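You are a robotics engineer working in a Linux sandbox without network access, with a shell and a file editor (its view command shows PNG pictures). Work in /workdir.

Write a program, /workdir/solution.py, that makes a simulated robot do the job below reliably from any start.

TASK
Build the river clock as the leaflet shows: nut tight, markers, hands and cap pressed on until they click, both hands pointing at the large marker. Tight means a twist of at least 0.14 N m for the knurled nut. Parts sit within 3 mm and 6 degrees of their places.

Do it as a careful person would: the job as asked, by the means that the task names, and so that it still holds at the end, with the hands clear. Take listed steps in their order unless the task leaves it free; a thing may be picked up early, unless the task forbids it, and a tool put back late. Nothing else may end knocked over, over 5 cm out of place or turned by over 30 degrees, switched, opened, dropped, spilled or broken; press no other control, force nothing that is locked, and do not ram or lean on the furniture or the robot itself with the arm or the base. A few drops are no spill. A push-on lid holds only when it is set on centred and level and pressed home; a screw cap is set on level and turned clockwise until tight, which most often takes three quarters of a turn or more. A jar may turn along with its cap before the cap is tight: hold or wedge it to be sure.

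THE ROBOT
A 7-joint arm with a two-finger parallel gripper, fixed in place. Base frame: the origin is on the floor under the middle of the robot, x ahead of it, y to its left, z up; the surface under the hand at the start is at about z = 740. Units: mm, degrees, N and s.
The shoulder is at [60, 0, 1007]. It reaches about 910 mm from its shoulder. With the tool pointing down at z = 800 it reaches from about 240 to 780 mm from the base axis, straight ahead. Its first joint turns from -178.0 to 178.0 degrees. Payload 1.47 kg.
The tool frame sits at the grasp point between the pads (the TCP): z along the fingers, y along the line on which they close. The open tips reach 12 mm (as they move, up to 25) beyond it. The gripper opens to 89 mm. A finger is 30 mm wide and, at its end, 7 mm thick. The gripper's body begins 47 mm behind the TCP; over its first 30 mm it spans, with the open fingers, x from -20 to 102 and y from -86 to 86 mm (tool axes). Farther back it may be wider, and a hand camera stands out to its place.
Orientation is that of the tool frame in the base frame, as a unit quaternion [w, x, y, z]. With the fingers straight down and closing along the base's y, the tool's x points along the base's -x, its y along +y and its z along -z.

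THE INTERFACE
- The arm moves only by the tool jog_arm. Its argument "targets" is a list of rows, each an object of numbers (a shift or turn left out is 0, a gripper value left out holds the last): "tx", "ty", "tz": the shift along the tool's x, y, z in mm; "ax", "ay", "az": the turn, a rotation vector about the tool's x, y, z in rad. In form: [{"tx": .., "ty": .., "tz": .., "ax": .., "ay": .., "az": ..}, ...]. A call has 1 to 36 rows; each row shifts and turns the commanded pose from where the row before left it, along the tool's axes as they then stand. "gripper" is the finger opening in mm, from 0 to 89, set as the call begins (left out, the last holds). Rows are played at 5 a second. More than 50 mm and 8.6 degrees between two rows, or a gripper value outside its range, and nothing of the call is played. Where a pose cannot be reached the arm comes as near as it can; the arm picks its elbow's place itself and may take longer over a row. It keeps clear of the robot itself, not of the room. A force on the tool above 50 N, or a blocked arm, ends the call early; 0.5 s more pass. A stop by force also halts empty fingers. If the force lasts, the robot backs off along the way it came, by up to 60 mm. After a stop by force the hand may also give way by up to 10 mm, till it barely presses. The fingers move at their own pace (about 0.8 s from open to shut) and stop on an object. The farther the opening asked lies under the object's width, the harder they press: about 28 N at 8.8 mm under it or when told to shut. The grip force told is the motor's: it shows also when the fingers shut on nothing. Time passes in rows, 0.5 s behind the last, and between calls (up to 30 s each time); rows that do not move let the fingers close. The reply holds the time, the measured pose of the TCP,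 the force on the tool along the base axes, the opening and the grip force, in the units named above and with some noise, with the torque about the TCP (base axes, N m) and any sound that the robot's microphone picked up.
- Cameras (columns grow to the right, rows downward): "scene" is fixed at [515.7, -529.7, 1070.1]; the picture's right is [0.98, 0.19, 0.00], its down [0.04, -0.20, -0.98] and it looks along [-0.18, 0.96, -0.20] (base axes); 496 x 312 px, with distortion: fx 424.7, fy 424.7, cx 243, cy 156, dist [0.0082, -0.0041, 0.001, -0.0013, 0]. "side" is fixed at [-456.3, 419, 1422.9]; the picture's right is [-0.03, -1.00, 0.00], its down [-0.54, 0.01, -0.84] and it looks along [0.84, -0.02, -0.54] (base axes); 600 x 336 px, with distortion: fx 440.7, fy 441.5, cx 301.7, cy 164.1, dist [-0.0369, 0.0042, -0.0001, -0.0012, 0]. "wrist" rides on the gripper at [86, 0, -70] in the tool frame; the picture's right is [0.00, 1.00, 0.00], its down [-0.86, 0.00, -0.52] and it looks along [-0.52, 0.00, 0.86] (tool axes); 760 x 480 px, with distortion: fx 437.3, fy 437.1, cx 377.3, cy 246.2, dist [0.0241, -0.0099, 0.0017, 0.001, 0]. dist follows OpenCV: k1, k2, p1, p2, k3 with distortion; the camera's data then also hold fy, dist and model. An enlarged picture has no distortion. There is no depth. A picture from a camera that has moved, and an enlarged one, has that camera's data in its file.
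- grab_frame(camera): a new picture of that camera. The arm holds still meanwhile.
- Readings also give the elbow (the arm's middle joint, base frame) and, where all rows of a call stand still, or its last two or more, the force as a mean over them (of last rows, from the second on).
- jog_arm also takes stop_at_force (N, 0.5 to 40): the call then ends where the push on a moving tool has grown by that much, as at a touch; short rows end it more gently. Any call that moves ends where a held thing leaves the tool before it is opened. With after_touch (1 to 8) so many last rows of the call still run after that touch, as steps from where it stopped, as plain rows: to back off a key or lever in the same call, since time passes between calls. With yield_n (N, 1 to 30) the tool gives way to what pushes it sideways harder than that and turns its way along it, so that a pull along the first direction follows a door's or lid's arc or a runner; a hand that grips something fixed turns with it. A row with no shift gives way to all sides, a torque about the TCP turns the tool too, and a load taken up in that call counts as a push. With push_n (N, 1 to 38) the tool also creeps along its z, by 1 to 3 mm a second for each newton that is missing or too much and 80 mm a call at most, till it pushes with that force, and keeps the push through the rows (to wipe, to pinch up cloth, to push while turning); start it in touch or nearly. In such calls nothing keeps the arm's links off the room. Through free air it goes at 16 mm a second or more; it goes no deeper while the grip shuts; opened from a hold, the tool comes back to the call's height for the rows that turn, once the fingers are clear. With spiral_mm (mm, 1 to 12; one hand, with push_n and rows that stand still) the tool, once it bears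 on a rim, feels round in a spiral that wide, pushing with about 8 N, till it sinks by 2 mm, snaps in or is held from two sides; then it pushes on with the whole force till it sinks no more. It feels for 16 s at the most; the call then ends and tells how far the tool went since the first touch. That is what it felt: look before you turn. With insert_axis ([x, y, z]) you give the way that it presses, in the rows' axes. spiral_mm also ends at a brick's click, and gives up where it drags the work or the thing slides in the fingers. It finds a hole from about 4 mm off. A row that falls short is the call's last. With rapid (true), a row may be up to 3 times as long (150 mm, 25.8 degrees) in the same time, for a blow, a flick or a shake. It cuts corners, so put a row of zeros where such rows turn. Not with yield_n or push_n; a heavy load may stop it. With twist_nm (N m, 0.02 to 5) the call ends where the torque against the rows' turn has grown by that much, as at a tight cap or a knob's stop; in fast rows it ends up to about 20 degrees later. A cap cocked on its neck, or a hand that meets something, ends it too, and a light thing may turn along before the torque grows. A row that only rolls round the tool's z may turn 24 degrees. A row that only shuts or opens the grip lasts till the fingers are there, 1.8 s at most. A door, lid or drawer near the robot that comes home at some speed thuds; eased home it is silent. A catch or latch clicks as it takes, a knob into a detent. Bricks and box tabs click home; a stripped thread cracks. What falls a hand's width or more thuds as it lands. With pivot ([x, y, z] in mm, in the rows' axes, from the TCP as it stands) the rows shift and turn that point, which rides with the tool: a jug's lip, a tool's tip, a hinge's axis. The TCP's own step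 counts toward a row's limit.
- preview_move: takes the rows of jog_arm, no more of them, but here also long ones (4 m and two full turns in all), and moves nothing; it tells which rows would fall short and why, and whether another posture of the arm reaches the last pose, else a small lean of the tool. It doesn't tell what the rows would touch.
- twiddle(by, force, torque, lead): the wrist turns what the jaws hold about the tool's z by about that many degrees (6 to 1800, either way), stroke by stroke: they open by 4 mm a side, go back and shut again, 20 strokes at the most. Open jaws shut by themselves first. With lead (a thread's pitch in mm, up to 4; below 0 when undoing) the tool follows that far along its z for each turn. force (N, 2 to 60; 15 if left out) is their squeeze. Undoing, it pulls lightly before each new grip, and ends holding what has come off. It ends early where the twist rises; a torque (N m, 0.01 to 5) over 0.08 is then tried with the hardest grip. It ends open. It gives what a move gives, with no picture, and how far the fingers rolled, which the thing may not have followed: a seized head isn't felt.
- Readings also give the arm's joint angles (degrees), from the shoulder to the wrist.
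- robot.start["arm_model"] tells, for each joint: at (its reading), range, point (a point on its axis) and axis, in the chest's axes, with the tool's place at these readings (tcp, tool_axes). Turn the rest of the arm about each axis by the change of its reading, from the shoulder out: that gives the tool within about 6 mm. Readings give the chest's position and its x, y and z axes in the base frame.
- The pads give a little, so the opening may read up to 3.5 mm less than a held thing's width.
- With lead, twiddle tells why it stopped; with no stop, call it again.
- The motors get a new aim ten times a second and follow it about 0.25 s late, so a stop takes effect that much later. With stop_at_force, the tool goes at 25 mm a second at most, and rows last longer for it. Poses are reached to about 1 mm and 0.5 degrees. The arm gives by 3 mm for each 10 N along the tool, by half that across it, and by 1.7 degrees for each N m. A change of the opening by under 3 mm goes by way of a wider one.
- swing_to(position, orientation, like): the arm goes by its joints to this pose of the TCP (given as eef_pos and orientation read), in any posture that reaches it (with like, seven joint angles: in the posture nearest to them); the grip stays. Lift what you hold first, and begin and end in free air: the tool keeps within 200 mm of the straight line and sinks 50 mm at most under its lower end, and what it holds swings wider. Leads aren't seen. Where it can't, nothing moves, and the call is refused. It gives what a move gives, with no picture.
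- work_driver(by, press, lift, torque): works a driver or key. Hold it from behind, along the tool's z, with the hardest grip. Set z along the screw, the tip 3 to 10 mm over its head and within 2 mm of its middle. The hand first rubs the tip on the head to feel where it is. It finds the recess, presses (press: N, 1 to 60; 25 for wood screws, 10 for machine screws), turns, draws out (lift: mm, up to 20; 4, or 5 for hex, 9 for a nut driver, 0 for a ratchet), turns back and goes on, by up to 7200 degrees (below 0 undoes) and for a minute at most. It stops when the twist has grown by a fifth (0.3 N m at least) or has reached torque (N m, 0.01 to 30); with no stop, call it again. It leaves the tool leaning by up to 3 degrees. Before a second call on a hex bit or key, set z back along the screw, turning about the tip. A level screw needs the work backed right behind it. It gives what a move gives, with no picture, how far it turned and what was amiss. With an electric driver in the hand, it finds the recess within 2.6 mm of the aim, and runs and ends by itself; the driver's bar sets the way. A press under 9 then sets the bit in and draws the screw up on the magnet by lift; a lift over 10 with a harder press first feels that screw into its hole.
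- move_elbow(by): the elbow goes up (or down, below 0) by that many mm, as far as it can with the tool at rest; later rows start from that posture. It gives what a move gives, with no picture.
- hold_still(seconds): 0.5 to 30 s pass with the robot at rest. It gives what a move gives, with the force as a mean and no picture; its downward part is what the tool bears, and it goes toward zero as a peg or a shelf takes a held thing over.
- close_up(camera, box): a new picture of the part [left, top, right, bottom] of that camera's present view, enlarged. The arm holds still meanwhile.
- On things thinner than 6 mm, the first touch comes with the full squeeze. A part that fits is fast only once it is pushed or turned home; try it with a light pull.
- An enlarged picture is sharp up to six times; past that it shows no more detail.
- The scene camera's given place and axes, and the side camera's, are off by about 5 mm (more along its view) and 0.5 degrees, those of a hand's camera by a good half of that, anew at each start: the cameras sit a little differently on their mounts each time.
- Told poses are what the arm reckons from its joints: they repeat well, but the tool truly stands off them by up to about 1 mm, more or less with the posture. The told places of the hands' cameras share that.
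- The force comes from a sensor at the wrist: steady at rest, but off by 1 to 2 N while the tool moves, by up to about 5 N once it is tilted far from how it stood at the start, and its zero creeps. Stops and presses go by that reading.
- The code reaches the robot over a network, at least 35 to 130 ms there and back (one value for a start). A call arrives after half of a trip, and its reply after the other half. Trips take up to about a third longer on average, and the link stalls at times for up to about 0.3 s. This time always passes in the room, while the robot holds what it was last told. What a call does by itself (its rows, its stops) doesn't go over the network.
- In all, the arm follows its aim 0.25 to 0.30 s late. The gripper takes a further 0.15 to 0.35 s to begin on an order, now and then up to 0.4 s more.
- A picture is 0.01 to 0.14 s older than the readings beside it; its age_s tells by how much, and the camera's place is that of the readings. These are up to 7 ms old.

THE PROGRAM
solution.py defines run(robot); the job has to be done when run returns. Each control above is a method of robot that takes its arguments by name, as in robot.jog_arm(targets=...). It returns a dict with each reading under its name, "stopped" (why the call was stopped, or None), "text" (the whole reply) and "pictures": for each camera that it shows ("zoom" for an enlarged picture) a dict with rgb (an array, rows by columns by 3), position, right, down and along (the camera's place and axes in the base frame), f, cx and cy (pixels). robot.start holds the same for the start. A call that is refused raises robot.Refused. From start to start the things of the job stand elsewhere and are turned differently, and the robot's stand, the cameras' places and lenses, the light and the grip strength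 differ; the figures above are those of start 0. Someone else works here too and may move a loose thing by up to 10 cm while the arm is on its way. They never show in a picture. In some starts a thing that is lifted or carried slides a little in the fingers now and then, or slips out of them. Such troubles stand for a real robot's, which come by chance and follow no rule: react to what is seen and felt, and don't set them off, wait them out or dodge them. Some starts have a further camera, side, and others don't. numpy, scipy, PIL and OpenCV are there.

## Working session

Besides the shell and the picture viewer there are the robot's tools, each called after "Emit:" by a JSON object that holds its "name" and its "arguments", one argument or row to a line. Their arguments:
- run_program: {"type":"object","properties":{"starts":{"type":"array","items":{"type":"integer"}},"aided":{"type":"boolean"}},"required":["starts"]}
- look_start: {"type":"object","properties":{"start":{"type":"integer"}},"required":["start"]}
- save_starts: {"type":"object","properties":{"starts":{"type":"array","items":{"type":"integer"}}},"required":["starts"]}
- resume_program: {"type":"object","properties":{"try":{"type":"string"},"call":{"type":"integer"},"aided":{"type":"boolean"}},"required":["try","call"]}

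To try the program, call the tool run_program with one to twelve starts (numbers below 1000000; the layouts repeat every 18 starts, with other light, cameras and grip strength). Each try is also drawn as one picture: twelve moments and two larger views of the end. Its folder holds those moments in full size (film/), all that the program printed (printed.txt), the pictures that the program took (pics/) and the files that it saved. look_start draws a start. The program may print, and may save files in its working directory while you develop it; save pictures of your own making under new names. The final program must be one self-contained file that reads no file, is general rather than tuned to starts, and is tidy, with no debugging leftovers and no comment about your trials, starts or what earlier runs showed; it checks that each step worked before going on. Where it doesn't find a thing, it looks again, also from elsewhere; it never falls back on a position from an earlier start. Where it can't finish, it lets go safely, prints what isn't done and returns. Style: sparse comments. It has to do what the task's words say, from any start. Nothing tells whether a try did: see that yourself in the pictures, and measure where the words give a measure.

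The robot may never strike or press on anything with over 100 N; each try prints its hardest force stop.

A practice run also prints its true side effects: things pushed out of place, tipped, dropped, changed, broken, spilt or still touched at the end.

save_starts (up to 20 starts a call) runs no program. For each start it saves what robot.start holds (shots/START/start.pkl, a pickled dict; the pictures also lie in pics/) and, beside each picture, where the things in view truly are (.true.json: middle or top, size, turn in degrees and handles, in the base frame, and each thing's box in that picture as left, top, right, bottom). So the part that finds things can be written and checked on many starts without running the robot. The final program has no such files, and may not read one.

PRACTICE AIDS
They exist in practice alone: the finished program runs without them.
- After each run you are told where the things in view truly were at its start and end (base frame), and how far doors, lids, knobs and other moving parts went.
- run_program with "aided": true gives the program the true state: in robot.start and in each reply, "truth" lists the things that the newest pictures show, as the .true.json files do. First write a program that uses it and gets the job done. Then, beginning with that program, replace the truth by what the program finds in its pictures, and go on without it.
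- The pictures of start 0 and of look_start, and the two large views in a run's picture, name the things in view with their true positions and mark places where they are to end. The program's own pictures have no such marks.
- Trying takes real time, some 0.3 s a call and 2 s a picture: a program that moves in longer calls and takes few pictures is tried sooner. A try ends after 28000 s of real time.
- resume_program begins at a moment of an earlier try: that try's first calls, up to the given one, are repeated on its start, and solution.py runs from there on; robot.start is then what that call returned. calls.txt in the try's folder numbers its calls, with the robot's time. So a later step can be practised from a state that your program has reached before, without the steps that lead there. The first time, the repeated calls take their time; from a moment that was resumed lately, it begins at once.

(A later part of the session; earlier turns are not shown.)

```bash
cd /workdir; sed -n 122,137p runs/061_start183/log.txt | cut -c1-260; echo; sed -n 165,182p runs/061_start183/log.txt | cut -c1-260; echo; sed -n 128,137p runs/061_start191/log.txt | cut -c1-260; sed -n 163,178p runs/061_start191/log.txt | cut -c1-260;  sed -n 206,222p runs/061_start191/log.txt | cut -c1-260; echo; sed -n 128,136p runs/061_start196/log.txt | cut -c1-260
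```

```text
 #100 190 _jog<go 514.5,317.0,858.5 y25.0,-0.1 d -0.0,-0.0,0.4 F 0.2,-0.1,-0.5 T 0.00,0.05,0.01 w 39.5 0 j 35,23,0,106,-0,52,10
 #102 193 _jog<go 518.9,278.8,847.9 y94.8,32.2 d 0.1,-0.1,1.2 F 0.1,0.0,-0.4 T 0.04,0.05,0.03 w 39.5 0 j -2,19,26,121,38,37,-103
* locate True washer 516.3,319.6,783.2 0.0 axis 0.0,0.0,1.0 TRUE-est 0.7,0.4,0.8 yaw -136.0 tilt 0
 #104 197 _jog<go 517.4,306.2,813.6 y95.1,62.9 d -0.1,-0.1,-0.7 F 0.2,0.4,-0.5 T 0.04,0.03,0.04 w 37.6 0 j -16,36,34,118,68,47,-140
 #105 199 _jog<feel 518.0,306.2,808.5 y95.2,63.0 d 0.5,-0.1,4.2 F 0.5,-0.2,0.6 T 0.05,0.02,0.05 w 37.6 0 j -16,37,34,117,68,46,-140 stopped in row 5: TOUCH
 #106 200 _jog<feel 518.0,306.2,808.5 y95.2,62.9 d 0.5,-0.1,4.2 F 0.1,-0.2,0.4 T 0.10,0.02,0.03 w 37.6 0 j -16,37,34,117,68,46,-140 stopped in row 3: TOUCH
 #107 201 _jog<take 518.3,306.2,808.2 y95.3,63.2 d 0.3,0.0,2.4 F -1.0,-1.2,5.8 T 0.13,0.14,0.04 w 38.0 1 j -16,38,34,117,68,47,-140
 #108 202 _jog<grip 517.1,306.6,808.5 y94.9,63.3 d -0.9,0.4,2.7 F -2.3,-2.1,7.1 T 0.08,0.13,0.05 w 23.9 12 j -16,37,34,118,69,46,-141
* hold washer -16.7,0.0,23.0 slide,turn 2.3,0.0 TRUE-est 0.1,1.4,-0.2 yaw -138.0 tilt 0
 #110 204 _jog<take 517.2,306.1,816.5 y94.7,63.0 d -0.8,-0.1,-3.3 F 0.0,0.4,-0.6 T 0.05,0.03,0.02 w 18.4 0 j -16,36,35,118,69,47,-140 stopped in row 2: the held thing left the tool; the commanded pose is now the measured one
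* took washer 517.5,306.3,807.9 yaw 95 lean 63 w 24/38
 #111 207 _jog<go 487.8,374.5,856.3 y105.9,62.9 d 0.5,1.2,0.4 F 0.2,0.0,-0.4 T 0.04,0.05,0.04 w 20.3 0 j -10,35,37,113,61,50,-131
 #112 208 _jog<lower 487.2,372.8,853.1 y105.9,62.9 d -0.1,-0.5,0.2 F 0.2,-0.2,-0.3 T 0.05,0.03,0.02 w 20.3 0 j -10,35,37,113,61,50,-132
 #113 211 _jog<feel 487.3,373.5,808.6 y106.4,62.9 d -0.0,0.2,2.7 F 0.4,-0.1,0.4 T 0.04,0.04,0.07 w 20.3 0 j -8,42,36,112,60,48,-136 stopped in row 12: TOUCH
!! washer: the washer slipped out of the fingers
 #114 214 _jog<grip 487.6,373.5,808.7 y106.3,62.9 d 0.3,0.0,0.1 F 0.8,0.4,-0.1 T 0.00,0.02,0.03 w 9.7 26 j -8,42,36,112,60,48,-136

 #129 246 _jog<go 510.9,322.3,858.6 y25.8,0.4 d 0.4,-0.7,0.5 F 0.1,0.2,-0.4 T -0.04,0.01,0.01 w 39.5 0 j 32,23,4,106,-2,51,11
 #131 249 _jog<go 515.6,285.1,847.1 y95.8,32.1 d 0.3,0.2,0.4 F 0.1,0.0,-0.3 T 0.01,0.06,0.04 w 39.5 0 j -6,21,31,121,35,37,-101
* locate True washer 512.4,320.7,783.0 0.0 axis 0.0,0.0,1.0 TRUE-est 0.6,0.3,1.0 yaw -144.0 tilt 0
 #133 253 _jog<go 513.3,307.0,813.7 y95.6,63.0 d -0.4,-0.4,-0.4 F 0.1,0.0,-0.5 T 0.07,0.03,0.02 w 37.6 0 j -22,39,41,119,64,43,-139
 #134 255 _jog<feel 513.9,307.6,808.6 y95.5,63.0 d 0.2,0.2,4.3 F 0.0,-0.3,0.9 T 0.04,0.04,0.03 w 37.6 0 j -21,40,41,118,64,43,-139 stopped in row 5: TOUCH
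 #135 256 _jog<feel 514.0,307.5,808.5 y95.4,63.0 d 0.3,0.1,4.2 F -0.1,0.0,0.7 T 0.06,0.04,0.04 w 37.6 0 j -21,40,41,118,64,43,-139 stopped in row 3: TOUCH
 #136 257 _jog<take 514.3,307.5,808.3 y95.5,63.2 d 0.3,0.0,2.5 F -1.3,-1.1,6.2 T 0.09,0.15,0.03 w 38.0 1 j -21,40,41,118,64,43,-139
 #137 259 _jog<grip 514.1,307.5,808.7 y95.3,63.1 d 0.1,0.0,2.9 F -0.9,-1.0,6.3 T 0.13,0.11,-0.02 w 23.6 10 j -22,40,41,118,65,42,-139
* hold washer -16.9,-0.0,23.5 slide,turn 2.2,0.0 TRUE-est 0.1,1.3,1.0 yaw -144.0 tilt 0
 #139 260 _jog<take 513.9,307.0,819.2 y95.1,62.8 d -0.1,-0.5,-0.6 F 0.0,0.0,-0.7 T 0.08,0.01,0.01 w 23.6 10 j -22,38,42,119,65,43,-138
* took washer 513.7,307.4,807.7 yaw 95 lean 63 w 24/38
 #140 263 _jog<go 486.9,372.8,855.9 y105.7,62.9 d -0.1,-0.3,-0.4 F 0.0,0.2,-0.5 T 0.05,0.02,0.01 w 23.6 10 j -15,37,43,114,57,47,-129
* hold washer -16.9,-0.0,23.5 slide,turn 1.7,0.0 TRUE-est -0.2,0.5,0.8 yaw -134.0 tilt 0
 #142 264 _jog<lower 487.5,373.3,853.7 y106.2,62.9 d 0.5,0.2,0.4 F -0.3,-0.1,-0.4 T 0.05,0.00,-0.03 w 23.6 10 j -15,38,43,114,57,48,-129
 #143 267 _jog<feel 487.5,373.3,808.9 y106.2,62.9 d 0.5,0.2,2.6 F 0.1,0.0,0.1 T 0.04,0.01,0.00 w 23.6 10 j -13,44,41,112,56,44,-133 stopped in row 12: TOUCH
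* lowered -0.4 
 #144 269 _jog<grip 487.5,373.3,808.9 y106.2,62.9 d 0.0,0.0,0.0 F 0.0,-0.1,-0.2 T 0.06,0.02,0.01 w 33.6 0 j -13,44,41,112,56,44,-133
 #145 270 _jog<let_go 486.9,373.3,833.8 y106.2,62.8 d -0.6,0.0,-0.1 F 0.1,-0.2,-0.7 T 0.10,0.04,0.00 w 33.6 0 j -14,40,42,113,56,46,-131

 #106 191 _jog<go 478.8,259.9,812.6 y67.0,0.1 d 0.0,-0.2,-0.3 F -0.1,0.1,-0.1 T -0.03,-0.03,0.00 w 39.6 0 j 36,17,-4,123,2,40,-37
 #108 194 _jog<go 507.5,234.0,801.3 y137.0,32.2 d -0.1,-0.6,-0.1 F 0.3,-0.2,1.5 T -0.01,0.00,-0.02 w 39.6 0 j 4,32,14,104,22,63,-133
* locate True washer 480.7,260.3,739.8 0.0 axis 0.0,0.0,1.0 TRUE-est 0.3,0.7,0.2 yaw -136.0 tilt 0
 #110 198 _jog<go 490.8,251.5,771.0 y136.6,63.1 d 0.4,0.4,0.2 F 2.1,-1.1,2.0 T -0.08,-0.06,0.03 w 37.5 0 j -4,54,18,87,34,84,-142
 #111 199 _jog<feel 490.9,251.4,764.4 y136.7,63.0 d 0.5,0.3,4.1 F 2.1,-0.9,2.8 T -0.10,-0.05,0.07 w 37.5 0 j -4,55,18,87,34,84,-142 stopped in row 6: TOUCH
 #112 200 _jog<feel 490.7,251.2,764.4 y136.7,63.0 d 0.3,0.1,4.1 F 2.3,-1.0,2.6 T -0.09,-0.05,0.06 w 37.5 0 j -4,55,18,87,34,84,-142 stopped in row 3: TOUCH
 #113 201 _jog<take 490.8,251.2,764.3 y136.8,63.2 d 0.1,0.0,2.6 F 0.5,-2.4,9.1 T -0.10,0.06,0.08 w 37.5 1 j -4,55,18,87,33,84,-142
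 #114 204 _jog<grip 491.6,249.9,764.7 y136.8,63.0 d 0.9,-1.3,3.0 F 1.4,-3.6,9.7 T -0.15,0.09,0.10 w 20.5 1 j -4,55,18,87,33,84,-142
!! washer: the fingers missed the washer
 #115 205 _jog<grip 491.5,249.7,764.7 y136.8,63.0 d -0.1,-0.2,0.0 F 1.9,-1.0,2.4 T -0.10,-0.09,0.03 w 29.9 0 j -4,55,18,87,33,84,-142
 #128 236 _jog<go 474.4,263.4,813.0 y67.4,-0.2 d -0.4,-0.7,0.1 F 0.2,0.3,-0.5 T -0.05,0.03,0.00 w 40.0 0 j 4,19,29,123,-14,41,-25
 #130 239 _jog<go 504.3,239.1,801.4 y137.5,31.9 d 0.4,0.1,-0.0 F 0.6,-0.2,1.2 T -0.03,0.04,0.02 w 40.0 0 j -24,42,48,105,-2,59,-116
* locate True washer 475.6,263.9,739.7 0.0 axis 0.0,0.0,1.0 TRUE-est 0.4,1.1,0.3 yaw -140.0 tilt 0
 #132 243 _jog<go 484.8,254.7,770.5 y137.3,63.0 d -0.6,-0.2,-0.3 F 2.1,-0.7,2.2 T -0.11,-0.07,0.07 w 38.0 0 j -26,66,49,90,7,76,-125
 #133 244 _jog<feel 485.5,255.4,764.4 y137.3,63.0 d 0.1,0.5,4.1 F 2.2,-0.7,2.4 T -0.08,-0.05,0.08 w 38.0 0 j -25,67,48,89,7,76,-125 stopped in row 6: TOUCH
 #134 246 _jog<feel 485.5,255.4,764.4 y137.3,63.0 d 0.1,0.5,4.1 F 2.0,-0.7,2.5 T -0.07,-0.06,0.06 w 38.0 0 j -25,67,48,89,7,76,-125 stopped in row 3: TOUCH
 #135 246 _jog<take 485.6,255.5,764.3 y137.5,63.1 d 0.1,0.1,2.6 F 0.6,-2.7,8.9 T -0.06,0.02,0.06 w 38.0 0 j -25,67,48,89,7,76,-125
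 #136 248 _jog<grip 486.6,254.5,764.4 y137.4,63.3 d 1.1,-0.9,2.7 F 1.4,-2.6,9.0 T -0.08,0.10,0.11 w 23.9 10 j -25,67,48,89,7,77,-125
* hold washer -15.5,-0.0,24.0 slide,turn 2.5,0.0 TRUE-est 0.1,-0.3,0.3 yaw -140.0 tilt 0
 #138 250 _jog<take 485.8,254.6,775.2 y137.5,63.3 d 0.3,-0.8,-0.5 F 2.3,-0.7,1.8 T -0.08,-0.01,0.10 w 19.6 0 j -26,66,49,90,7,77,-125 stopped in row 2: the held thing left the tool; the commanded pose is now the measured one
* took washer 485.4,254.9,764.4 yaw 137 lean 63 w 24/38
 #139 253 _jog<go 426.1,379.2,855.2 y151.5,63.1 d -0.1,0.8,-0.3 F 2.5,-1.1,2.1 T -0.03,-0.08,-0.01 w 19.6 0 j -11,63,56,84,8,83,-117
 #140 254 _jog<lower 426.5,378.2,852.2 y151.5,63.1 d 0.3,-0.2,-0.3 F 2.4,-0.8,1.8 T -0.04,-0.05,0.03 w 19.6 0 j -11,63,55,84,8,83,-117
 #141 257 _jog<feel 426.4,378.3,808.5 y151.6,63.1 d 0.2,-0.1,3.0 F 2.1,-0.8,2.9 T -0.05,-0.04,0.04 w 19.6 0 j -10,67,53,83,6,80,-119 stopped in row 12: TOUCH
!! washer: the washer slipped out of the fingers
 #142 259 _jog<grip 426.5,378.2,808.5 y151.6,63.1 d 0.1,-0.1,0.0 F 2.4,-0.6,2.3 T -0.09,-0.10,0.04 w 9.2 28 j -10,67,53,83,6,80,-119
 #157 292 _jog<go 472.7,263.9,812.4 y67.6,0.1 d -0.1,-0.2,-0.5 F -0.4,0.1,-0.2 T -0.01,-0.06,0.00 w 40.0 0 j 2,20,32,123,-16,41,-24
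 #159 295 _jog<go 502.3,238.8,801.2 y137.4,31.9 d 0.3,-0.2,-0.2 F 0.2,-0.3,1.6 T -0.02,-0.01,-0.01 w 40.0 0 j -27,45,52,106,-7,59,-113
* locate True washer 473.1,264.9,740.0 0.0 axis 0.0,0.0,1.0 TRUE-est -0.1,0.1,-0.0 yaw -147.0 tilt 0
 #161 298 _jog<go 483.2,256.5,771.9 y137.4,63.0 d 0.2,0.6,0.8 F 1.9,-1.1,2.3 T -0.09,-0.09,0.03 w 38.4 0 j -28,68,53,91,3,76,-122
 #162 300 _jog<feel 482.9,256.3,764.2 y137.4,63.1 d -0.1,0.4,3.9 F 2.1,-0.8,2.6 T -0.10,-0.06,0.08 w 38.4 0 j -28,69,52,90,3,76,-122 stopped in row 6: TOUCH
 #163 301 _jog<feel 482.7,256.2,764.2 y137.6,63.2 d -0.3,0.3,3.9 F 2.1,-1.1,2.7 T -0.10,-0.05,0.04 w 38.4 0 j -28,69,52,90,3,76,-122 stopped in row 2: TOUCH
 #164 302 _jog<take 482.9,256.6,764.2 y137.8,63.1 d 0.2,0.4,2.7 F 0.6,-2.2,8.7 T -0.06,0.02,0.08 w 38.4 0 j -28,69,52,90,3,76,-122
 #165 304 _jog<grip 484.5,256.5,764.6 y137.8,63.0 d 1.8,0.3,3.1 F 2.2,-0.9,8.2 T -0.09,-0.02,0.04 w 23.2 9 j -28,69,52,89,3,76,-122
* hold washer -15.5,-0.0,23.7 slide,turn 2.7,0.0 TRUE-est -0.1,1.0,-0.0 yaw -147.0 tilt 0
 #167 305 _jog<take 482.8,255.2,775.4 y137.8,62.9 d 0.1,-1.0,-0.1 F 2.0,-1.1,2.2 T -0.10,-0.08,0.04 w 23.2 9 j -28,68,53,90,3,76,-122
* took washer 483.0,255.9,764.7 yaw 138 lean 63 w 24/38
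 #168 309 _jog<go 426.0,378.0,854.5 y151.8,62.8 d -0.2,-0.4,-0.8 F 2.1,-0.6,1.9 T -0.06,-0.09,0.02 w 23.2 10 j -13,65,59,84,4,83,-114
* hold washer -15.5,-0.0,23.7 slide,turn 2.9,0.0 TRUE-est -0.7,0.4,0.1 yaw -133.0 tilt 0
 #170 310 _jog<lower 425.8,378.0,852.6 y151.8,62.8 d -0.4,-0.4,0.3 F 2.4,-0.6,1.9 T -0.06,-0.07,0.05 w 23.2 9 j -13,65,59,84,4,82,-115
 #171 313 _jog<feel 425.8,378.5,808.4 y151.8,62.8 d -0.4,0.1,3.1 F 2.1,-0.5,2.6 T -0.04,-0.09,-0.01 w 23.2 9 j -11,69,56,83,2,80,-117 stopped in row 12: TOUCH
* lowered 0.1 
 #172 314 _jog<grip 425.8,378.5,808.4 y151.8,62.8 d 0.0,0.0,0.0 F 2.2,-0.7,2.1 T -0.03,-0.06,-0.01 w 33.6 0 j -11,69,56,83,2,80,-117

 #105 192 _jog<go 607.4,187.3,839.2 y114.4,0.1 d -0.2,-0.3,0.6 F -0.7,-0.8,-0.5 T 0.03,-0.13,0.01 w 40.0 0 j 9,29,11,100,-7,52,-91
 #107 195 _jog<go 606.1,187.3,838.9 y44.7,-0.1 d -0.6,-0.2,0.3 F -0.3,-0.1,-0.5 T -0.01,-0.03,0.00 w 40.0 0 j 19,29,-0,100,0,52,-26
* locate True washer 606.5,188.1,761.9 110.0 axis -0.2,0.2,0.9 TRUE-est -0.5,-0.1,-3.9 yaw -133.0 tilt 20
 #109 200 _jog<go 606.2,188.4,797.3 y-30.6,0.2 d -0.0,0.0,0.0 F -0.6,-0.4,-0.5 T 0.04,-0.09,0.02 w 38.1 0 j 32,34,-15,101,11,47,43
 #110 201 _jog<feel 606.3,188.6,790.0 y-30.6,0.1 d 0.1,0.2,7.0 F -1.0,-0.5,0.5 T 0.03,-0.10,0.00 w 38.1 0 j 32,34,-15,101,11,46,43 stopped in row 3: TOUCH
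 #111 202 _jog<feel 606.3,188.9,790.1 y-30.3,-0.1 d 0.1,0.5,7.1 F -1.0,-0.2,-0.3 T 0.05,-0.12,-0.01 w 38.1 0 j 32,34,-15,101,11,46,42 stopped in row 2: TOUCH
!! washer: the fingers met something beside the washer
 #112 203 _jog<grip 606.2,188.8,790.1 y-30.3,-0.1 d -0.1,-0.1,0.0 F -0.8,-0.4,-0.4 T 0.05,-0.10,0.01 w 48.1 0 j 32,34,-15,101,11,46,42
 #113 204 _jog<get_free 606.1,188.3,829.0 y-30.3,-0.1 d -0.2,-0.6,-1.1 F -0.5,-0.1,-0.7 T 0.02,-0.06,0.00 w 48.1 0 j 32,30,-16,100,10,51,43
```

```bash
cd /workdir; grep -n 'STEP OK movement' runs/061_start185/log.txt; sed -n '/STEP OK movement/,/STEP OK face/p' runs/061_start185/log.txt | grep -v '^    ' | cut -c1-250
```

```text
50:* STEP OK movement
* STEP OK movement
 #44 88 _jog<go 180.9,570.8,892.8 y45.2,-0.0 d -0.2,0.1,-0.0 F -0.0,-0.1,-0.1 T 0.08,0.03,0.00 w 80.0 0 j 85,26,-8,95,4,60,30
* face True 163.74,553.32,764.15 -70.53 [8] TRUE-est 0.1,-0.1,-0.1 yaw -71.0 tilt 0
* pinches 1.7s [(240, -1), (350, 1), (245, -1), (345, 1), (345, -1), (235, -1), (250, -1), (340, -1)]
 #46 91 _jog<change_posture 181.6,570.6,930.4 y45.0,-0.1 d 0.6,-0.2,0.4 F -0.2,-0.5,0.0 T 0.08,-0.02,0.00 w 35.5 0 j 84,24,-8,92,4,64,30
 #47 95 swing<change_posture 50.6,562.4,930.6 y-100.5,-0.1 d -130.4,-8.4,0.6 F -0.1,-0.7,-0.5 T 0.06,-0.08,0.10 w 35.5 0 j 108,42,3,75,-49,99,-140
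 #48 96 _jog<change_posture 51.0,561.8,909.2 y-100.5,-0.1 d 0.4,-0.3,-1.2 F -0.2,-0.6,-0.7 T 0.05,-0.10,0.11 w 35.5 0 j 108,43,3,76,-49,98,-138
preview every row is in reach ['stopped', 'text', 'every row is in reach', 'truth', 'pictures']
* face True 162.43,552.98,763.24 -70.53 [8] TRUE-est 1.4,0.2,0.8 yaw -71.0 tilt 0
 #51 98 _jog<carry_face 49.7,561.3,805.9 y-100.7,0.0 d 0.4,-0.5,0.6 F -0.4,-0.6,-0.4 T 0.05,-0.07,0.09 w 35.5 0 j 108,53,2,76,-48,91,-131
 #52 102 _jog<carry_face 88.0,554.2,780.3 y-100.6,-0.1 d -0.7,-0.3,0.0 F -0.5,-0.5,-1.7 T 0.03,-0.09,0.10 w 36.0 0 j 105,52,2,82,-50,85,-129
 #53 103 _jog<carry_face 93.5,555.1,802.1 y-92.0,30.3 d -0.5,0.4,0.7 F -0.1,-0.9,-1.5 T 0.02,-0.10,0.16 w 36.0 0 j 111,61,-3,72,-55,99,-133
 #54 104 _jog<grip 93.4,555.0,801.8 y-92.0,30.3 d -0.6,0.3,0.4 F -0.4,-0.9,-1.3 T 0.01,-0.09,0.17 w 22.1 0 j 111,61,-3,72,-55,99,-133
 #55 106 _jog<carry_face 96.2,553.7,803.2 y-85.6,47.8 d -0.3,-0.9,0.2 F -0.1,-0.3,-1.3 T -0.01,-0.08,0.07 w 22.1 0 j 112,62,-3,72,-56,100,-134
 #56 107 _jog<grip 96.3,553.7,803.0 y-85.2,48.2 d -0.2,-0.9,-0.0 F -0.3,-0.2,-0.6 T -0.04,-0.04,0.06 w 14.1 28 j 112,62,-3,72,-56,100,-134
 #57 109 _jog<carry_face 90.4,554.1,852.5 y111.2,-90.4 d -0.5,0.0,0.5 F 0.0,-1.0,-3.0 T 0.00,0.10,0.18 w 14.1 28 j 116,65,-8,68,-61,110,-134
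 #58 113 _jog<thread_face 301.5,385.8,835.3 y52.5,90.3 d -0.1,-1.0,0.7 F -0.1,-0.4,-3.0 T -0.05,0.10,0.08 w 14.1 28 j 109,31,-19,143,-102,79,-96
* held face 240 -1 offset 6.2,0.0,10.4 yaw -43.0 TRUE-est -7.6,7.6,-0.7 yaw -44.0 tilt 0 shaft -0.4,0.3,0.0 ray 0.7,0.7,0.0
 #63 116 _jog<thread_face 287.8,393.3,834.5 y-38.4,89.9 d -0.8,-0.1,-0.1 F -0.4,-0.9,-2.3 T -0.08,0.18,0.14 w 14.1 28 j 110,31,-18,140,-97,80,-98
 #64 117 _jog<feel 289.4,394.0,831.9 y-76.4,9.7 d -1.4,-0.0,16.4 F -0.1,-0.5,-3.0 T -0.05,0.08,0.10 w 14.1 28 j 108,29,-18,141,-98,76,-100 stopped in row 4: TOUCH
 #65 118 _jog<feel 289.5,394.6,831.8 y-76.7,7.1 d -1.3,0.6,16.3 F -0.3,-0.7,-2.2 T -0.03,0.00,0.12 w 14.1 28 j 108,29,-18,141,-98,76,-100 stopped in row 3: TOUCH
 #66 119 _jog<thread_face 286.4,391.2,835.5 y-38.4,89.7 d -0.6,-0.4,0.9 F -0.1,-0.5,-3.0 T -0.06,0.07,0.09 w 14.1 28 j 109,31,-17,141,-97,80,-98
 #67 120 _jog<feel 287.6,392.7,831.6 y-79.8,-38.8 d -1.5,0.5,16.1 F 0.0,-0.4,-2.2 T -0.03,0.05,0.10 w 14.1 28 j 108,29,-17,141,-98,77,-100 stopped in row 4: TOUCH
 #68 122 _jog<feel 288.5,392.2,832.2 y-80.0,-39.7 d -0.6,0.0,16.7 F -0.3,-0.5,-2.0 T -0.03,0.00,0.03 w 14.1 28 j 108,28,-17,141,-98,76,-100 stopped in row 3: TOUCH
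 #69 123 _jog<thread_face 289.1,395.2,834.1 y-83.4,-89.0 d -1.2,-0.1,-0.5 F 0.2,-0.6,-3.3 T -0.05,0.04,0.12 w 14.1 28 j 108,32,-17,140,-98,80,-98
 #70 124 _jog<feel 291.6,397.1,831.2 y-77.7,-13.6 d -0.8,1.2,15.7 F 0.0,-0.5,-2.4 T -0.02,-0.03,0.10 w 14.1 28 j 107,29,-17,140,-98,77,-100 stopped in row 4: TOUCH
 #71 125 _jog<feel 291.5,396.8,831.7 y-77.5,-9.1 d -0.9,0.9,16.2 F -0.1,-0.7,-2.0 T -0.03,0.00,0.10 w 14.1 28 j 107,29,-17,140,-99,76,-100 stopped in row 3: TOUCH
 #72 126 _jog<thread_face 285.3,389.5,835.0 y-94.7,-89.1 d -0.0,-0.2,0.4 F -0.1,-0.5,-3.1 T -0.05,0.05,0.09 w 14.1 28 j 108,30,-16,141,-97,80,-98
 #73 128 _jog<feel 286.7,389.9,832.2 y-77.7,-13.6 d -0.8,-0.4,16.7 F -0.1,-0.7,-2.8 T -0.05,0.06,0.11 w 14.1 28 j 107,28,-16,142,-98,78,-100 stopped in row 4: TOUCH
 #74 129 _jog<feel 286.8,390.4,832.0 y-78.0,-15.1 d -0.7,0.1,16.5 F -0.2,-0.6,-2.2 T -0.01,-0.03,0.11 w 14.1 28 j 107,28,-16,142,-98,77,-100 stopped in row 3: TOUCH
 #75 130 _jog<thread_face 291.6,397.2,834.4 y-60.3,88.5 d -0.3,0.0,-0.2 F -0.1,-0.8,-3.1 T -0.06,0.05,0.14 w 14.1 28 j 107,31,-16,140,-98,80,-99
 #76 131 _jog<feel 293.6,397.9,831.5 y-76.4,9.7 d -0.5,0.1,16.0 F -0.1,-0.6,-2.1 T -0.03,-0.04,0.08 w 14.1 28 j 106,29,-16,140,-99,77,-100 stopped in row 4: TOUCH
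 #77 132 _jog<feel 293.5,398.1,831.8 y-75.2,26.1 d -0.6,0.3,16.3 F -0.1,-0.5,-1.7 T -0.04,-0.01,0.09 w 14.1 28 j 106,29,-16,140,-99,77,-101 stopped in row 3: TOUCH
 #78 133 _jog<thread_face 291.3,396.8,834.7 y-52.3,89.3 d -0.6,-0.4,0.1 F -0.2,-0.4,-3.0 T -0.06,0.07,0.07 w 14.1 27 j 107,31,-16,140,-99,80,-99
 #79 141 _jog<carry_face 95.7,554.1,804.5 y-86.0,45.8 d -0.8,-0.5,1.5 F 0.2,-0.7,-2.4 T 0.01,0.04,0.18 w 14.1 28 j 110,61,-0,73,-58,101,-133
 #80 142 _jog<grip 95.8,553.9,804.0 y-85.3,47.2 d -0.7,-0.7,1.0 F -0.3,-0.8,-1.6 T 0.01,-0.11,0.19 w 22.1 0 j 110,61,-0,73,-58,101,-133
 #81 143 _jog<carry_face 93.9,553.9,802.2 y-91.8,30.3 d -0.1,-0.8,0.8 F 0.2,-0.6,-1.3 T 0.03,-0.08,0.11 w 22.1 0 j 109,61,0,73,-58,100,-132
 #82 144 _jog<grip 93.9,553.8,801.9 y-91.8,30.3 d -0.1,-0.9,0.5 F 0.0,-0.6,-1.4 T 0.02,-0.08,0.12 w 36.0 0 j 109,61,0,73,-57,100,-132
 #83 146 _jog<carry_face 89.2,554.2,783.4 y-100.2,0.4 d -0.5,-0.1,1.4 F -0.1,-0.6,-0.7 T 0.06,-0.10,0.11 w 36.0 0 j 102,52,5,83,-53,86,-129
 #84 149 _jog<carry_face 49.2,560.6,910.5 y-100.2,0.4 d -0.1,-1.2,0.2 F 0.1,-0.6,-0.4 T 0.04,-0.02,0.08 w 36.0 0 j 107,43,6,77,-50,98,-138
!! face: the face could not be brought onto the shaft
 #85 150 _jog<grip 49.2,560.7,910.6 y-100.2,0.2 d 0.0,0.1,0.1 F 0.1,-0.5,-0.6 T 0.04,-0.07,0.07 w 46.1 0 j 107,43,6,76,-50,98,-138
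 #86 151 _jog<get_free 49.5,560.4,950.9 y-100.2,0.2 d 0.3,-0.2,0.4 F 0.0,-0.4,-0.4 T 0.02,-0.05,0.07 w 46.1 0 j 107,40,6,75,-50,102,-141
 #87 152 _jog<change_posture 49.5,560.4,950.8 y-100.2,0.2 d 0.3,-0.2,0.3 F -0.1,-0.4,-0.5 T 0.03,-0.06,0.08 w 80.0 0 j 107,40,6,75,-50,102,-141
 #88 156 swing<change_posture 412.3,454.6,936.5 y45.0,0.1 d 363.1,-106.0,-14.0 F 0.2,-0.1,-0.3 T 0.03,0.04,0.00 w 80.0 0 j 54,22,-2,94,1,64,6
 #89 157 _jog<change_posture 412.1,454.6,937.5 y45.0,-0.0 d -0.3,0.1,0.6 F 0.4,-0.3,-0.3 T 0.04,0.07,-0.01 w 80.0 0 j 54,22,-2,94,0,65,7
 #90 161 _jog<go 615.4,34.5,1136.9 y45.3,30.8 d 1.0,0.5,0.7 F 0.4,-0.7,-0.3 T 0.10,0.00,0.05 w 88.8 0 j 25,-1,-30,99,26,63,-58
 #92 163 _jog<go 437.4,210.6,1136.3 y45.3,30.8 d 0.1,0.1,0.1 F -0.1,-0.3,-0.8 T 0.10,0.01,0.06 w 88.8 0 j 31,-31,-5,129,9,53,-23
 #94 166 _jog<go 253.5,394.1,1135.9 y45.3,30.8 d 0.4,0.1,-0.3 F 0.0,-0.3,-0.4 T 0.11,-0.01,0.05 w 88.8 0 j 34,-34,27,128,8,53,12
parts 8.3s
 #96 179 _jog<go 199.9,568.2,892.6 y44.8,-0.1 d 1.3,0.6,-0.2 F 0.4,-0.0,-0.3 T 0.06,0.03,-0.01 w 80.0 0 j 43,32,42,94,-24,63,46
* face True 180.26,552.90,764.35 -69.44 [8] TRUE-est -0.4,0.2,-0.4 yaw -70.0 tilt 0
* pinches 1.8s [(240, -1), (345, 1), (350, 1), (245, -1), (340, -1), (235, -1), (250, -1), (340, 1)]
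 #98 183 _jog<change_posture 199.8,567.5,931.1 y45.2,0.3 d 0.3,-0.5,1.1 F 0.0,-0.3,-0.4 T 0.04,0.00,-0.01 w 35.5 0 j 42,30,43,91,-22,67,44
 #99 186 swing<change_posture 180.0,433.8,930.3 y-174.1,-0.5 d -19.5,-134.2,0.3 F -0.1,-0.5,-0.3 T 0.06,-0.01,-0.03 w 35.5 0 j 70,-16,2,152,120,24,134
 #100 187 _jog<change_posture 179.2,434.3,910.2 y-175.3,1.1 d -0.6,0.3,-0.4 F 0.1,-0.2,-0.3 T 0.03,0.00,0.00 w 35.5 0 j 68,-12,2,152,125,26,129
preview every row is in reach ['stopped', 'text', 'every row is in reach', 'truth', 'pictures']
* face True 180.74,551.49,763.82 -69.49 [8] TRUE-est -0.9,1.6,0.2 yaw -70.0 tilt 0
 #103 189 _jog<carry_face 180.8,432.3,805.2 y-174.5,0.5 d 0.6,-0.3,-0.1 F 0.1,-0.4,-0.4 T 0.08,-0.01,0.00 w 35.5 0 j 64,8,2,151,140,40,106
 #104 192 _jog<carry_face 176.0,472.2,779.6 y-174.5,0.5 d -0.3,-0.2,-0.7 F 0.1,-0.7,-0.4 T 0.09,0.00,0.01 w 35.5 0 j 69,17,-0,143,144,41,103
 #105 194 _jog<carry_face 175.7,476.8,799.7 y-173.2,-4.4 d 0.1,-0.9,-0.7 F -0.2,-0.6,-0.9 T 0.02,0.00,-0.03 w 36.0 0 j 65,20,-1,149,146,65,96
 #106 195 _jog<grip 175.7,476.7,799.5 y-173.2,-4.3 d 0.1,-1.0,-0.9 F -0.2,-0.8,-0.9 T 0.02,-0.01,-0.05 w 22.1 1 j 65,20,-1,149,146,65,96
 #107 196 _jog<carry_face 175.7,479.1,800.8 y-172.8,-6.2 d 0.4,-1.1,-0.6 F -0.1,-0.5,-0.9 T 0.04,-0.01,-0.02 w 22.1 0 j 65,21,-1,149,146,67,96
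 #108 198 _jog<grip 175.9,479.6,801.3 y-172.4,-8.3 d 0.6,-0.6,-0.1 F 0.2,-0.0,-0.6 T 0.18,0.11,-0.02 w 14.1 28 j 64,21,-1,149,146,67,95
 #109 200 _jog<carry_face 176.5,473.9,851.3 y-177.3,88.3 d 0.4,-0.8,-0.7 F 0.0,0.0,-2.8 T -0.14,0.00,0.00 w 14.1 28 j 60,21,-1,153,144,86,94
 #110 204 _jog<thread_face 411.9,337.3,833.6 y176.6,89.6 d 0.0,-0.4,-1.0 F -0.1,-0.1,-2.6 T -0.18,-0.07,-0.01 w 14.1 28 j 35,48,-25,109,86,111,113
* held face 345 1 offset 0.6,-0.0,1.2 yaw -44.5 TRUE-est -0.9,1.0,-1.2 yaw -45.0 tilt 0 shaft 1.5,-0.1,0.0 ray 0.0,1.0,0.0
 #115 206 _jog<thread_face 414.5,337.3,834.3 y149.8,89.9 d 0.6,0.6,-0.3 F 0.0,-0.1,-2.3 T -0.20,-0.10,0.00 w 14.1 28 j 35,48,-25,109,86,111,113
 #116 209 _jog<feel 413.0,338.2,815.2 y-150.7,4.6 d 0.2,-0.4,0.3 F 0.3,0.1,-2.5 T -0.17,-0.07,0.03 w 14.1 28 j 38,46,-27,111,84,104,113
 #117 210 _jog<grip 413.0,338.3,815.3 y-150.7,4.6 d 0.2,-0.3,0.4 F 0.1,0.0,-1.2 T 0.02,-0.01,-0.04 w 22.7 0 j 38,46,-27,111,84,104,113
 #118 213 _jog<thread_face 432.8,302.9,818.1 y-150.7,1.6 d 0.2,-0.9,0.2 F 0.1,0.0,-0.1 T 0.00,0.01,0.01 w 22.4 0 j 40,42,-32,111,80,100,115
 #119 214 _jog<thread_face 435.4,298.1,910.5 y-150.7,1.6 d -0.2,-0.5,0.6 F 0.7,-0.2,-0.4 T 0.06,0.05,0.05 w 22.4 0 j 41,30,-35,114,74,101,124
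 #120 215 _jog<change_posture 435.8,298.1,930.2 y-151.1,2.8 d 0.2,-0.5,0.2 F 0.1,-0.1,-0.3 T 0.03,0.01,-0.01 w 80.0 0 j 43,27,-37,114,74,102,126
 #121 218 swing<change_posture 412.7,454.7,937.2 y45.4,0.1 d -22.9,156.1,7.2 F 0.3,-0.3,-0.2 T 0.05,0.05,-0.01 w 80.0 0 j 54,22,-2,94,1,64,6
 #122 219 _jog<change_posture 411.6,454.0,936.8 y44.8,-0.0 d -0.8,-0.5,-0.1 F 0.3,-0.3,-0.2 T 0.05,0.06,-0.01 w 80.0 0 j 54,22,-2,94,0,65,7
 #123 220 _jog<go 395.5,437.0,898.0 y44.8,-0.1 d -0.2,-0.3,-0.4 F 0.1,-0.4,-0.6 T 0.09,0.00,0.00 w 80.0 0 j 54,19,-1,104,0,57,8
* face True 378.98,421.87,770.26 -42.26 [8] TRUE-est 0.3,0.0,-0.3 yaw -42.0 tilt 0
* STEP OK face
```

```bash
cd /workdir/src; cat z_wash.py; grep -h '^\*\|^!!' /workdir/runs/060_*/log.txt | grep -i 'wash\|try\|exp' | cut -c1-200 | head -70
```

```text
import random
def run(robot):
    job = Job(robot); arm = job.arm
    job.find_jig(); job.survey(); job.fetch('washer'); job.set_aside()
    def where():
        t = [t for t in arm.robot.grab_frame(camera='wrist')['truth'] if t['name'] == 'washer']
        return (np.array(t[0]['centre'], float), t[0]['tilt']) if t else (None, 0)
    washer = job.one('washer'); home = washer.pos.copy(); yaw = arm.kin.azimuth(home)
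    room = lambda p, y: job.clearance(at_height(p, TABLE) - upright(y, 64) @ [-15, 0, 25], upright(y, 64), 40, [washer])
    yaw = max((yaw + t for t in (60, -60, 75, -75, 45, -45)), key=lambda y: min(room(home, y + e) for e in (-12, 12)))
    job.go(home + 90 * UP, upright(yaw), width=40); arm.move(home + 60 * UP, upright(yaw, 50), turn=6)
    trials = TRIALS * 4; random.shuffle(trials)
    for lean, shift, preload, goal in trials:
        p, _ = where(); y = yaw + random.uniform(-12, 12)
        if p is None or room(p, y) < 1: log('no room', p); break
        axes = upright(y, lean)
        pos = at_height(p, TABLE) - axes @ [-15, 0, tip_reach(25)] + shift * heading(y)
        side = random.uniform(-1.2, 1.2); pos = pos + side * heading(y + 90) + random.uniform(-.7, .7) * heading(y)
        arm.move(pos + 10 * UP, axes, gripper=38., rest=2); arm.true_up()
        arm.feel([(pos - 4 * UP, axes)], 2.5, step=2); z0 = arm.pos[2]
        if preload: arm.move(at_height(arm.aim[0], z0 - .33 * preload), rest=2)
        at = (arm.pos + axes @ [-15, 0, 25] - p) @ heading(y)
        w0 = arm.grip(goal, rest=2); g = arm.reply['grip_force']; z2 = arm.pos[2]
        p0 = arm.aim[0]; arm.jog([(p0 + d * UP, axes) for d in (10, 20, 60)] + [(p0 + 70 * UP - 80 * heading(y), upright(y + 15, lean)), (p0 + 60 * UP, axes), (p0 + 25 * UP, axes)] * (w0 > 21), step=25, rest=1) if w0 > 21 else arm.rise(25)
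        q, tilt = where(); ok = q is not None and q[2] > 750
        log('*T', lean, shift, preload, goal, 'OK' if ok else '--', '(%.1f,%.1f,%.1f,%.1f,%d)' % (at, w0, z2 - z0, arm.width, tilt), 'side %.1f' % side)
        if ok:
            pos = pos + at_height(home - p, 0); arm.move(pos + 6 * UP, axes); arm.feel([(pos - 4 * UP, axes)], 2.5, step=2)
        arm.grip(36); arm.rise(40)
TRIALS = [(63, 2, 8, 20), (63, 2, 8, 0), (63, 2, 0, 20), (45, 1.5, 10, 20), (55, 2, 10, 17)]
* locate True washer 650.4,70.3,765.7 -8.1 axis 0.0,0.0,1.0 TRUE-est 0.6,-0.3,0.3 yaw -135.0 tilt 0
* hold washer -0.3,0.0,21.1 slide,turn 1.6,0.0 TRUE-est 0.5,-0.3,0.3 yaw -135.0 tilt 0
* took washer 650.4,70.3,786.8 yaw 405 lean 0 w 25/38
* locate True washer 599.4,43.4,766.0 0.0 axis 0.0,0.0,1.0 TRUE-est 0.6,0.6,0.0 yaw -136.0 tilt 0
* hold washer -0.3,-0.0,20.7 slide,turn 1.5,0.0 TRUE-est 0.3,0.9,0.0 yaw -136.0 tilt 1
* took washer 599.4,43.4,787.1 yaw 405 lean 0 w 25/38
* locate True washer 615.9,176.0,765.6 0.0 axis 0.0,0.0,1.0 TRUE-est 0.1,0.0,0.4 yaw -135.0 tilt 0
* hold washer 0.1,0.0,21.2 slide,turn 0.8,0.0 TRUE-est 0.3,-0.1,0.4 yaw -135.0 tilt 1
* took washer 615.9,176.0,786.7 yaw 405 lean 0 w 25/38
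```

```bash
cd /workdir; grep -h '^\*T' runs/060_*/log.txt | sort -k2,5 | cut -c1-100; grep -B9 '^\*T 63 2 8 20' runs/060_start191/log.txt | cut -c1-200 | tail -32
```

```text
*T 45 1.5 10 20 -- (0.9,23.2,0.7,19.6,0) side -0.5
*T 45 1.5 10 20 -- (1.4,23.2,0.8,18.9,0) side -0.8
*T 45 1.5 10 20 -- (1.6,22.0,0.8,18.8,0) side -0.2
*T 45 1.5 10 20 -- (1.8,23.2,0.5,19.6,0) side -1.0
*T 45 1.5 10 20 -- (2.0,23.2,1.0,19.6,0) side -0.6
*T 45 1.5 10 20 -- (2.4,23.2,0.6,20.0,0) side -1.2
*T 45 1.5 10 20 OK (1.4,23.2,0.5,23.2,0) side 0.3
*T 45 1.5 10 20 OK (1.7,23.2,0.6,23.2,0) side 0.4
*T 55 2 10 17 -- (1.2,16.3,0.3,16.7,0) side -1.1
*T 55 2 10 17 -- (2.3,17.2,1.5,16.3,0) side 0.6
*T 55 2 10 17 -- (2.3,17.9,1.4,16.3,0) side -0.8
*T 55 2 10 17 -- (2.4,23.2,0.5,31.2,0) side 1.1
*T 55 2 10 17 OK (1.6,23.2,-0.1,23.2,0) side -1.0
*T 55 2 10 17 OK (1.9,23.2,0.3,23.2,0) side -0.9
*T 55 2 10 17 OK (2.2,23.2,0.3,23.2,0) side 0.2
*T 55 2 10 17 OK (2.2,23.2,0.4,23.2,0) side 0.9
*T 63 2 0 20 -- (1.6,23.7,0.5,18.9,180) side 0.4
*T 63 2 0 20 -- (2.2,20.3,1.4,19.6,0) side 0.7
*T 63 2 0 20 -- (2.7,23.6,0.7,18.8,0) side 0.3
*T 63 2 0 20 OK (1.0,23.7,0.2,23.7,0) side -0.9
*T 63 2 0 20 OK (1.2,23.2,0.3,23.2,0) side 0.1
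*T 63 2 0 20 OK (1.9,23.2,0.4,23.2,0) side -1.0
*T 63 2 0 20 OK (1.9,23.2,0.4,23.2,0) side 0.1
*T 63 2 0 20 OK (2.2,23.2,0.4,23.2,0) side -0.9
*T 63 2 0 20 OK (2.6,23.7,0.4,23.2,0) side -0.3
*T 63 2 8 0 OK (0.7,23.2,0.0,23.2,0) side 1.1
*T 63 2 8 0 OK (0.7,23.2,0.3,23.2,0) side 0.5
*T 63 2 8 0 OK (1.8,23.2,0.3,23.2,0) side -0.9
*T 63 2 8 0 OK (2.0,23.2,0.5,23.2,1) side 0.1
*T 63 2 8 0 OK (2.1,23.2,0.3,23.2,0) side -0.8
*T 63 2 8 0 OK (2.1,23.2,0.6,23.2,1) side 1.0
*T 63 2 8 0 OK (2.4,23.6,0.4,23.6,0) side 0.2
*T 63 2 8 0 OK (3.2,23.2,0.1,23.2,0) side -1.1
*T 63 2 8 20 OK (-0.2,23.3,0.2,23.3,179) side 1.2
*T 63 2 8 20 OK (0.9,23.6,0.2,23.6,0) side -0.5
*T 63 2 8 20 OK (1.6,23.2,0.6,23.2,0) side 0.6
*T 63 2 8 20 OK (1.7,23.2,0.6,23.2,0) side 0.2
*T 63 2 8 20 OK (1.8,23.2,0.3,23.2,0) side 0.3
*T 63 2 8 20 OK (2.0,23.2,0.2,23.2,0) side 1.0
*T 63 2 8 20 OK (2.0,23.7,0.4,23.7,1) side 0.3
*T 63 2 8 20 OK (2.3,23.7,0.3,23.7,0) side 1.2
*T 63 2 8 20 OK (2.4,23.2,0.4,23.2,1) side 0.8
 #141 214 feel 559.0,184.7,766.9 y-36.5,55.2 d 0.4,0.1,4.3 F 0.4,0.0,-3.4 T -0.27,-0.42,0.01 w 23.2 15 j 102,71,-64,128,18,12,80 stopped in row 3: TOUCH
 #142 216 grip 559.0,184.7,766.9 y-36.5,55.2 d 0.0,0.0,0.0 F 0.4,-0.1,-3.8 T -0.28,-0.44,0.00 w 36.3 0 j 102,71,-64,128,18,12,80
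 #143 217  558.4,184.8,806.8 y-36.8,54.9 d -0.6,0.1,-0.1 F 0.8,-0.5,-4.3 T -0.28,-0.44,0.00 w 36.3 0 j 105,67,-68,130,17,15,77
 #145 219  556.2,187.9,774.1 y-36.7,62.8 d 0.1,-0.5,-0.6 F 0.7,-0.6,-4.4 T -0.28,-0.50,0.05 w 38.4 0 j 107,80,-66,128,19,15,86
 #146 221 feel 556.1,188.3,764.5 y-36.9,63.0 d -0.0,-0.1,3.8 F 0.4,-0.2,-3.8 T -0.35,-0.50,-0.02 w 38.4 0 j 107,81,-65,127,19,15,87 stopped in row 7: TOUCH
 #147 222 feel 556.1,188.6,764.5 y-36.8,62.9 d -0.0,0.2,3.8 F 0.7,-0.3,-3.7 T -0.31,-0.45,-0.01 w 38.4 0 j 107,81,-65,127,19,15,87 stopped in row 2: TOUCH
 #148 224  556.2,188.6,764.4 y-36.8,63.1 d 0.1,0.0,2.5 F -0.5,-0.2,1.3 T -0.43,-0.50,-0.02 w 38.4 0 j 107,82,-65,127,19,15,87
 #149 226 grip 556.8,189.0,765.1 y-36.7,62.8 d 0.7,0.4,3.2 F -0.4,0.5,1.7 T -0.31,-0.51,0.00 w 23.2 8 j 107,81,-65,127,19,15,86
 #150 229  556.1,188.7,786.7 y-36.5,63.1 d 0.0,0.1,-0.2 F 0.5,-0.3,-4.5 T -0.32,-0.52,-0.02 w 23.2 8 j 108,80,-67,129,19,16,84
*T 63 2 8 20 OK (1.7,23.2,0.6,23.2,0) side 0.2
--
*T 45 1.5 10 20 -- (2.4,23.2,0.6,20.0,0) side -1.2
 #165 246 grip 562.9,183.2,776.8 y-50.9,45.0 d -0.7,-0.1,-1.2 F 0.4,0.1,-3.4 T -0.29,-0.23,-0.05 w 36.1 0 j 95,65,-65,119,21,31,80
 #166 247  563.1,182.1,817.5 y-51.0,45.0 d -0.5,-1.2,-0.5 F 0.4,0.5,-3.3 T -0.33,-0.23,-0.06 w 36.1 0 j 98,61,-70,120,19,34,78
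 #168 249  554.5,186.2,774.0 y-33.8,63.0 d -0.6,-0.5,-0.7 F 0.7,-0.3,-4.5 T -0.29,-0.54,0.02 w 38.4 0 j 108,80,-65,130,19,10,84
 #169 251 feel 554.5,186.8,764.5 y-33.8,63.1 d -0.6,0.1,3.8 F 0.1,-0.4,-3.0 T -0.23,-0.49,0.03 w 38.4 0 j 107,81,-64,130,20,10,85 stopped in row 7: TOUCH
 #170 252 feel 554.7,186.7,764.5 y-34.2,62.9 d -0.4,-0.0,3.8 F 0.4,-0.4,-3.7 T -0.29,-0.48,-0.01 w 38.4 0 j 107,81,-64,129,20,11,85 stopped in row 2: TOUCH
 #171 254  554.8,186.8,764.4 y-34.5,63.0 d 0.1,0.1,2.5 F -0.6,-0.1,1.6 T -0.44,-0.46,-0.05 w 38.4 1 j 107,81,-64,129,20,11,85
 #172 255 grip 555.4,188.1,764.8 y-34.3,63.1 d 0.7,1.4,2.9 F 0.4,0.6,1.9 T -0.28,-0.58,0.04 w 23.2 9 j 107,81,-64,129,20,11,85
 #173 258  554.4,186.7,786.3 y-33.9,62.9 d -0.3,0.0,-0.6 F 0.6,-0.5,-4.1 T -0.25,-0.47,0.01 w 23.2 9 j 108,79,-66,131,20,11,82
*T 63 2 8 20 OK (1.8,23.2,0.3,23.2,0) side 0.3
--
 #213 311 feel 556.1,186.6,764.8 y-37.8,63.1 d -0.3,-0.2,4.1 F 0.3,-0.4,-3.5 T -0.29,-0.51,0.03 w 23.2 28 j 107,82,-65,126,21,17,86 stopped in row 3: TOUCH
 #214 312 grip 556.1,186.5,764.8 y-37.8,63.1 d 0.0,-0.1,0.0 F 0.7,-0.3,-4.0 T -0.30,-0.44,-0.04 w 36.1 0 j 107,82,-65,126,21,17,86
 #215 313  556.2,185.6,804.8 y-37.8,63.1 d 0.1,-1.0,0.0 F 0.4,-0.4,-4.4 T -0.33,-0.52,0.00 w 36.1 0 j 109,78,-69,129,19,18,83
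 #217 315  558.7,189.6,774.9 y-50.5,63.0 d -0.1,0.2,0.2 F 1.0,-0.5,-4.2 T -0.36,-0.33,-0.10 w 38.0 0 j 104,84,-69,116,20,36,91
 #218 318 feel 558.9,189.9,764.6 y-50.5,63.2 d 0.1,0.5,3.9 F 0.8,-0.3,-3.5 T -0.41,-0.37,-0.05 w 38.0 0 j 104,85,-68,115,20,36,92 stopped in row 8: TOUCH
 #219 319 feel 558.8,189.9,764.6 y-50.5,63.3 d 0.0,0.5,3.9 F 1.2,-0.6,-4.0 T -0.43,-0.39,-0.08 w 38.0 0 j 104,85,-68,115,20,36,92 stopped in row 2: TOUCH
 #220 320  559.0,189.8,764.6 y-50.6,62.9 d 0.2,-0.1,2.6 F -0.1,-0.6,1.2 T -0.52,-0.33,-0.08 w 38.4 1 j 104,84,-68,115,20,36,92
 #221 322 grip 559.0,190.2,765.0 y-50.4,63.0 d 0.2,0.3,3.0 F -0.4,-0.3,1.7 T -0.52,-0.35,-0.09 w 23.7 8 j 104,84,-68,115,20,36,92
 #222 326  558.9,189.7,786.3 y-50.1,62.6 d 0.1,-0.2,-0.7 F 0.9,-0.2,-4.0 T -0.38,-0.34,-0.06 w 23.7 7 j 104,82,-70,117,19,36,90
*T 63 2 8 20 OK (2.0,23.7,0.4,23.7,1) side 0.3
```

```bash
cd /workdir; ls runs/061_start196/pics | tail -12; cd src; cat e0.txt e1.txt | cut -d' ' -f1 | sort | uniq -c; grep -hv '^ok\|^non' e0.txt e1.txt; pgrep -af ev5
```

```text
163_wrist.json
163_wrist.png
166_wrist.json
166_wrist.png
168_zoom.json
168_zoom.png
171_zoom.json
171_zoom.png
173_zoom.json
173_zoom.png
175_zoom.json
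175_zoom.png
      3 MISS
     11 non
    160 ok
MISS 043/1 5 movement 8 | picked - | true ag0.34 sh0.42 | false ag0.25 sh0.35
MISS 052/185 177 hour 0 | picked - | true - | false ag0.29 sh0.39
MISS 052/190 84 hour 0 | picked - | true - | false ag0.31 sh0.60
```

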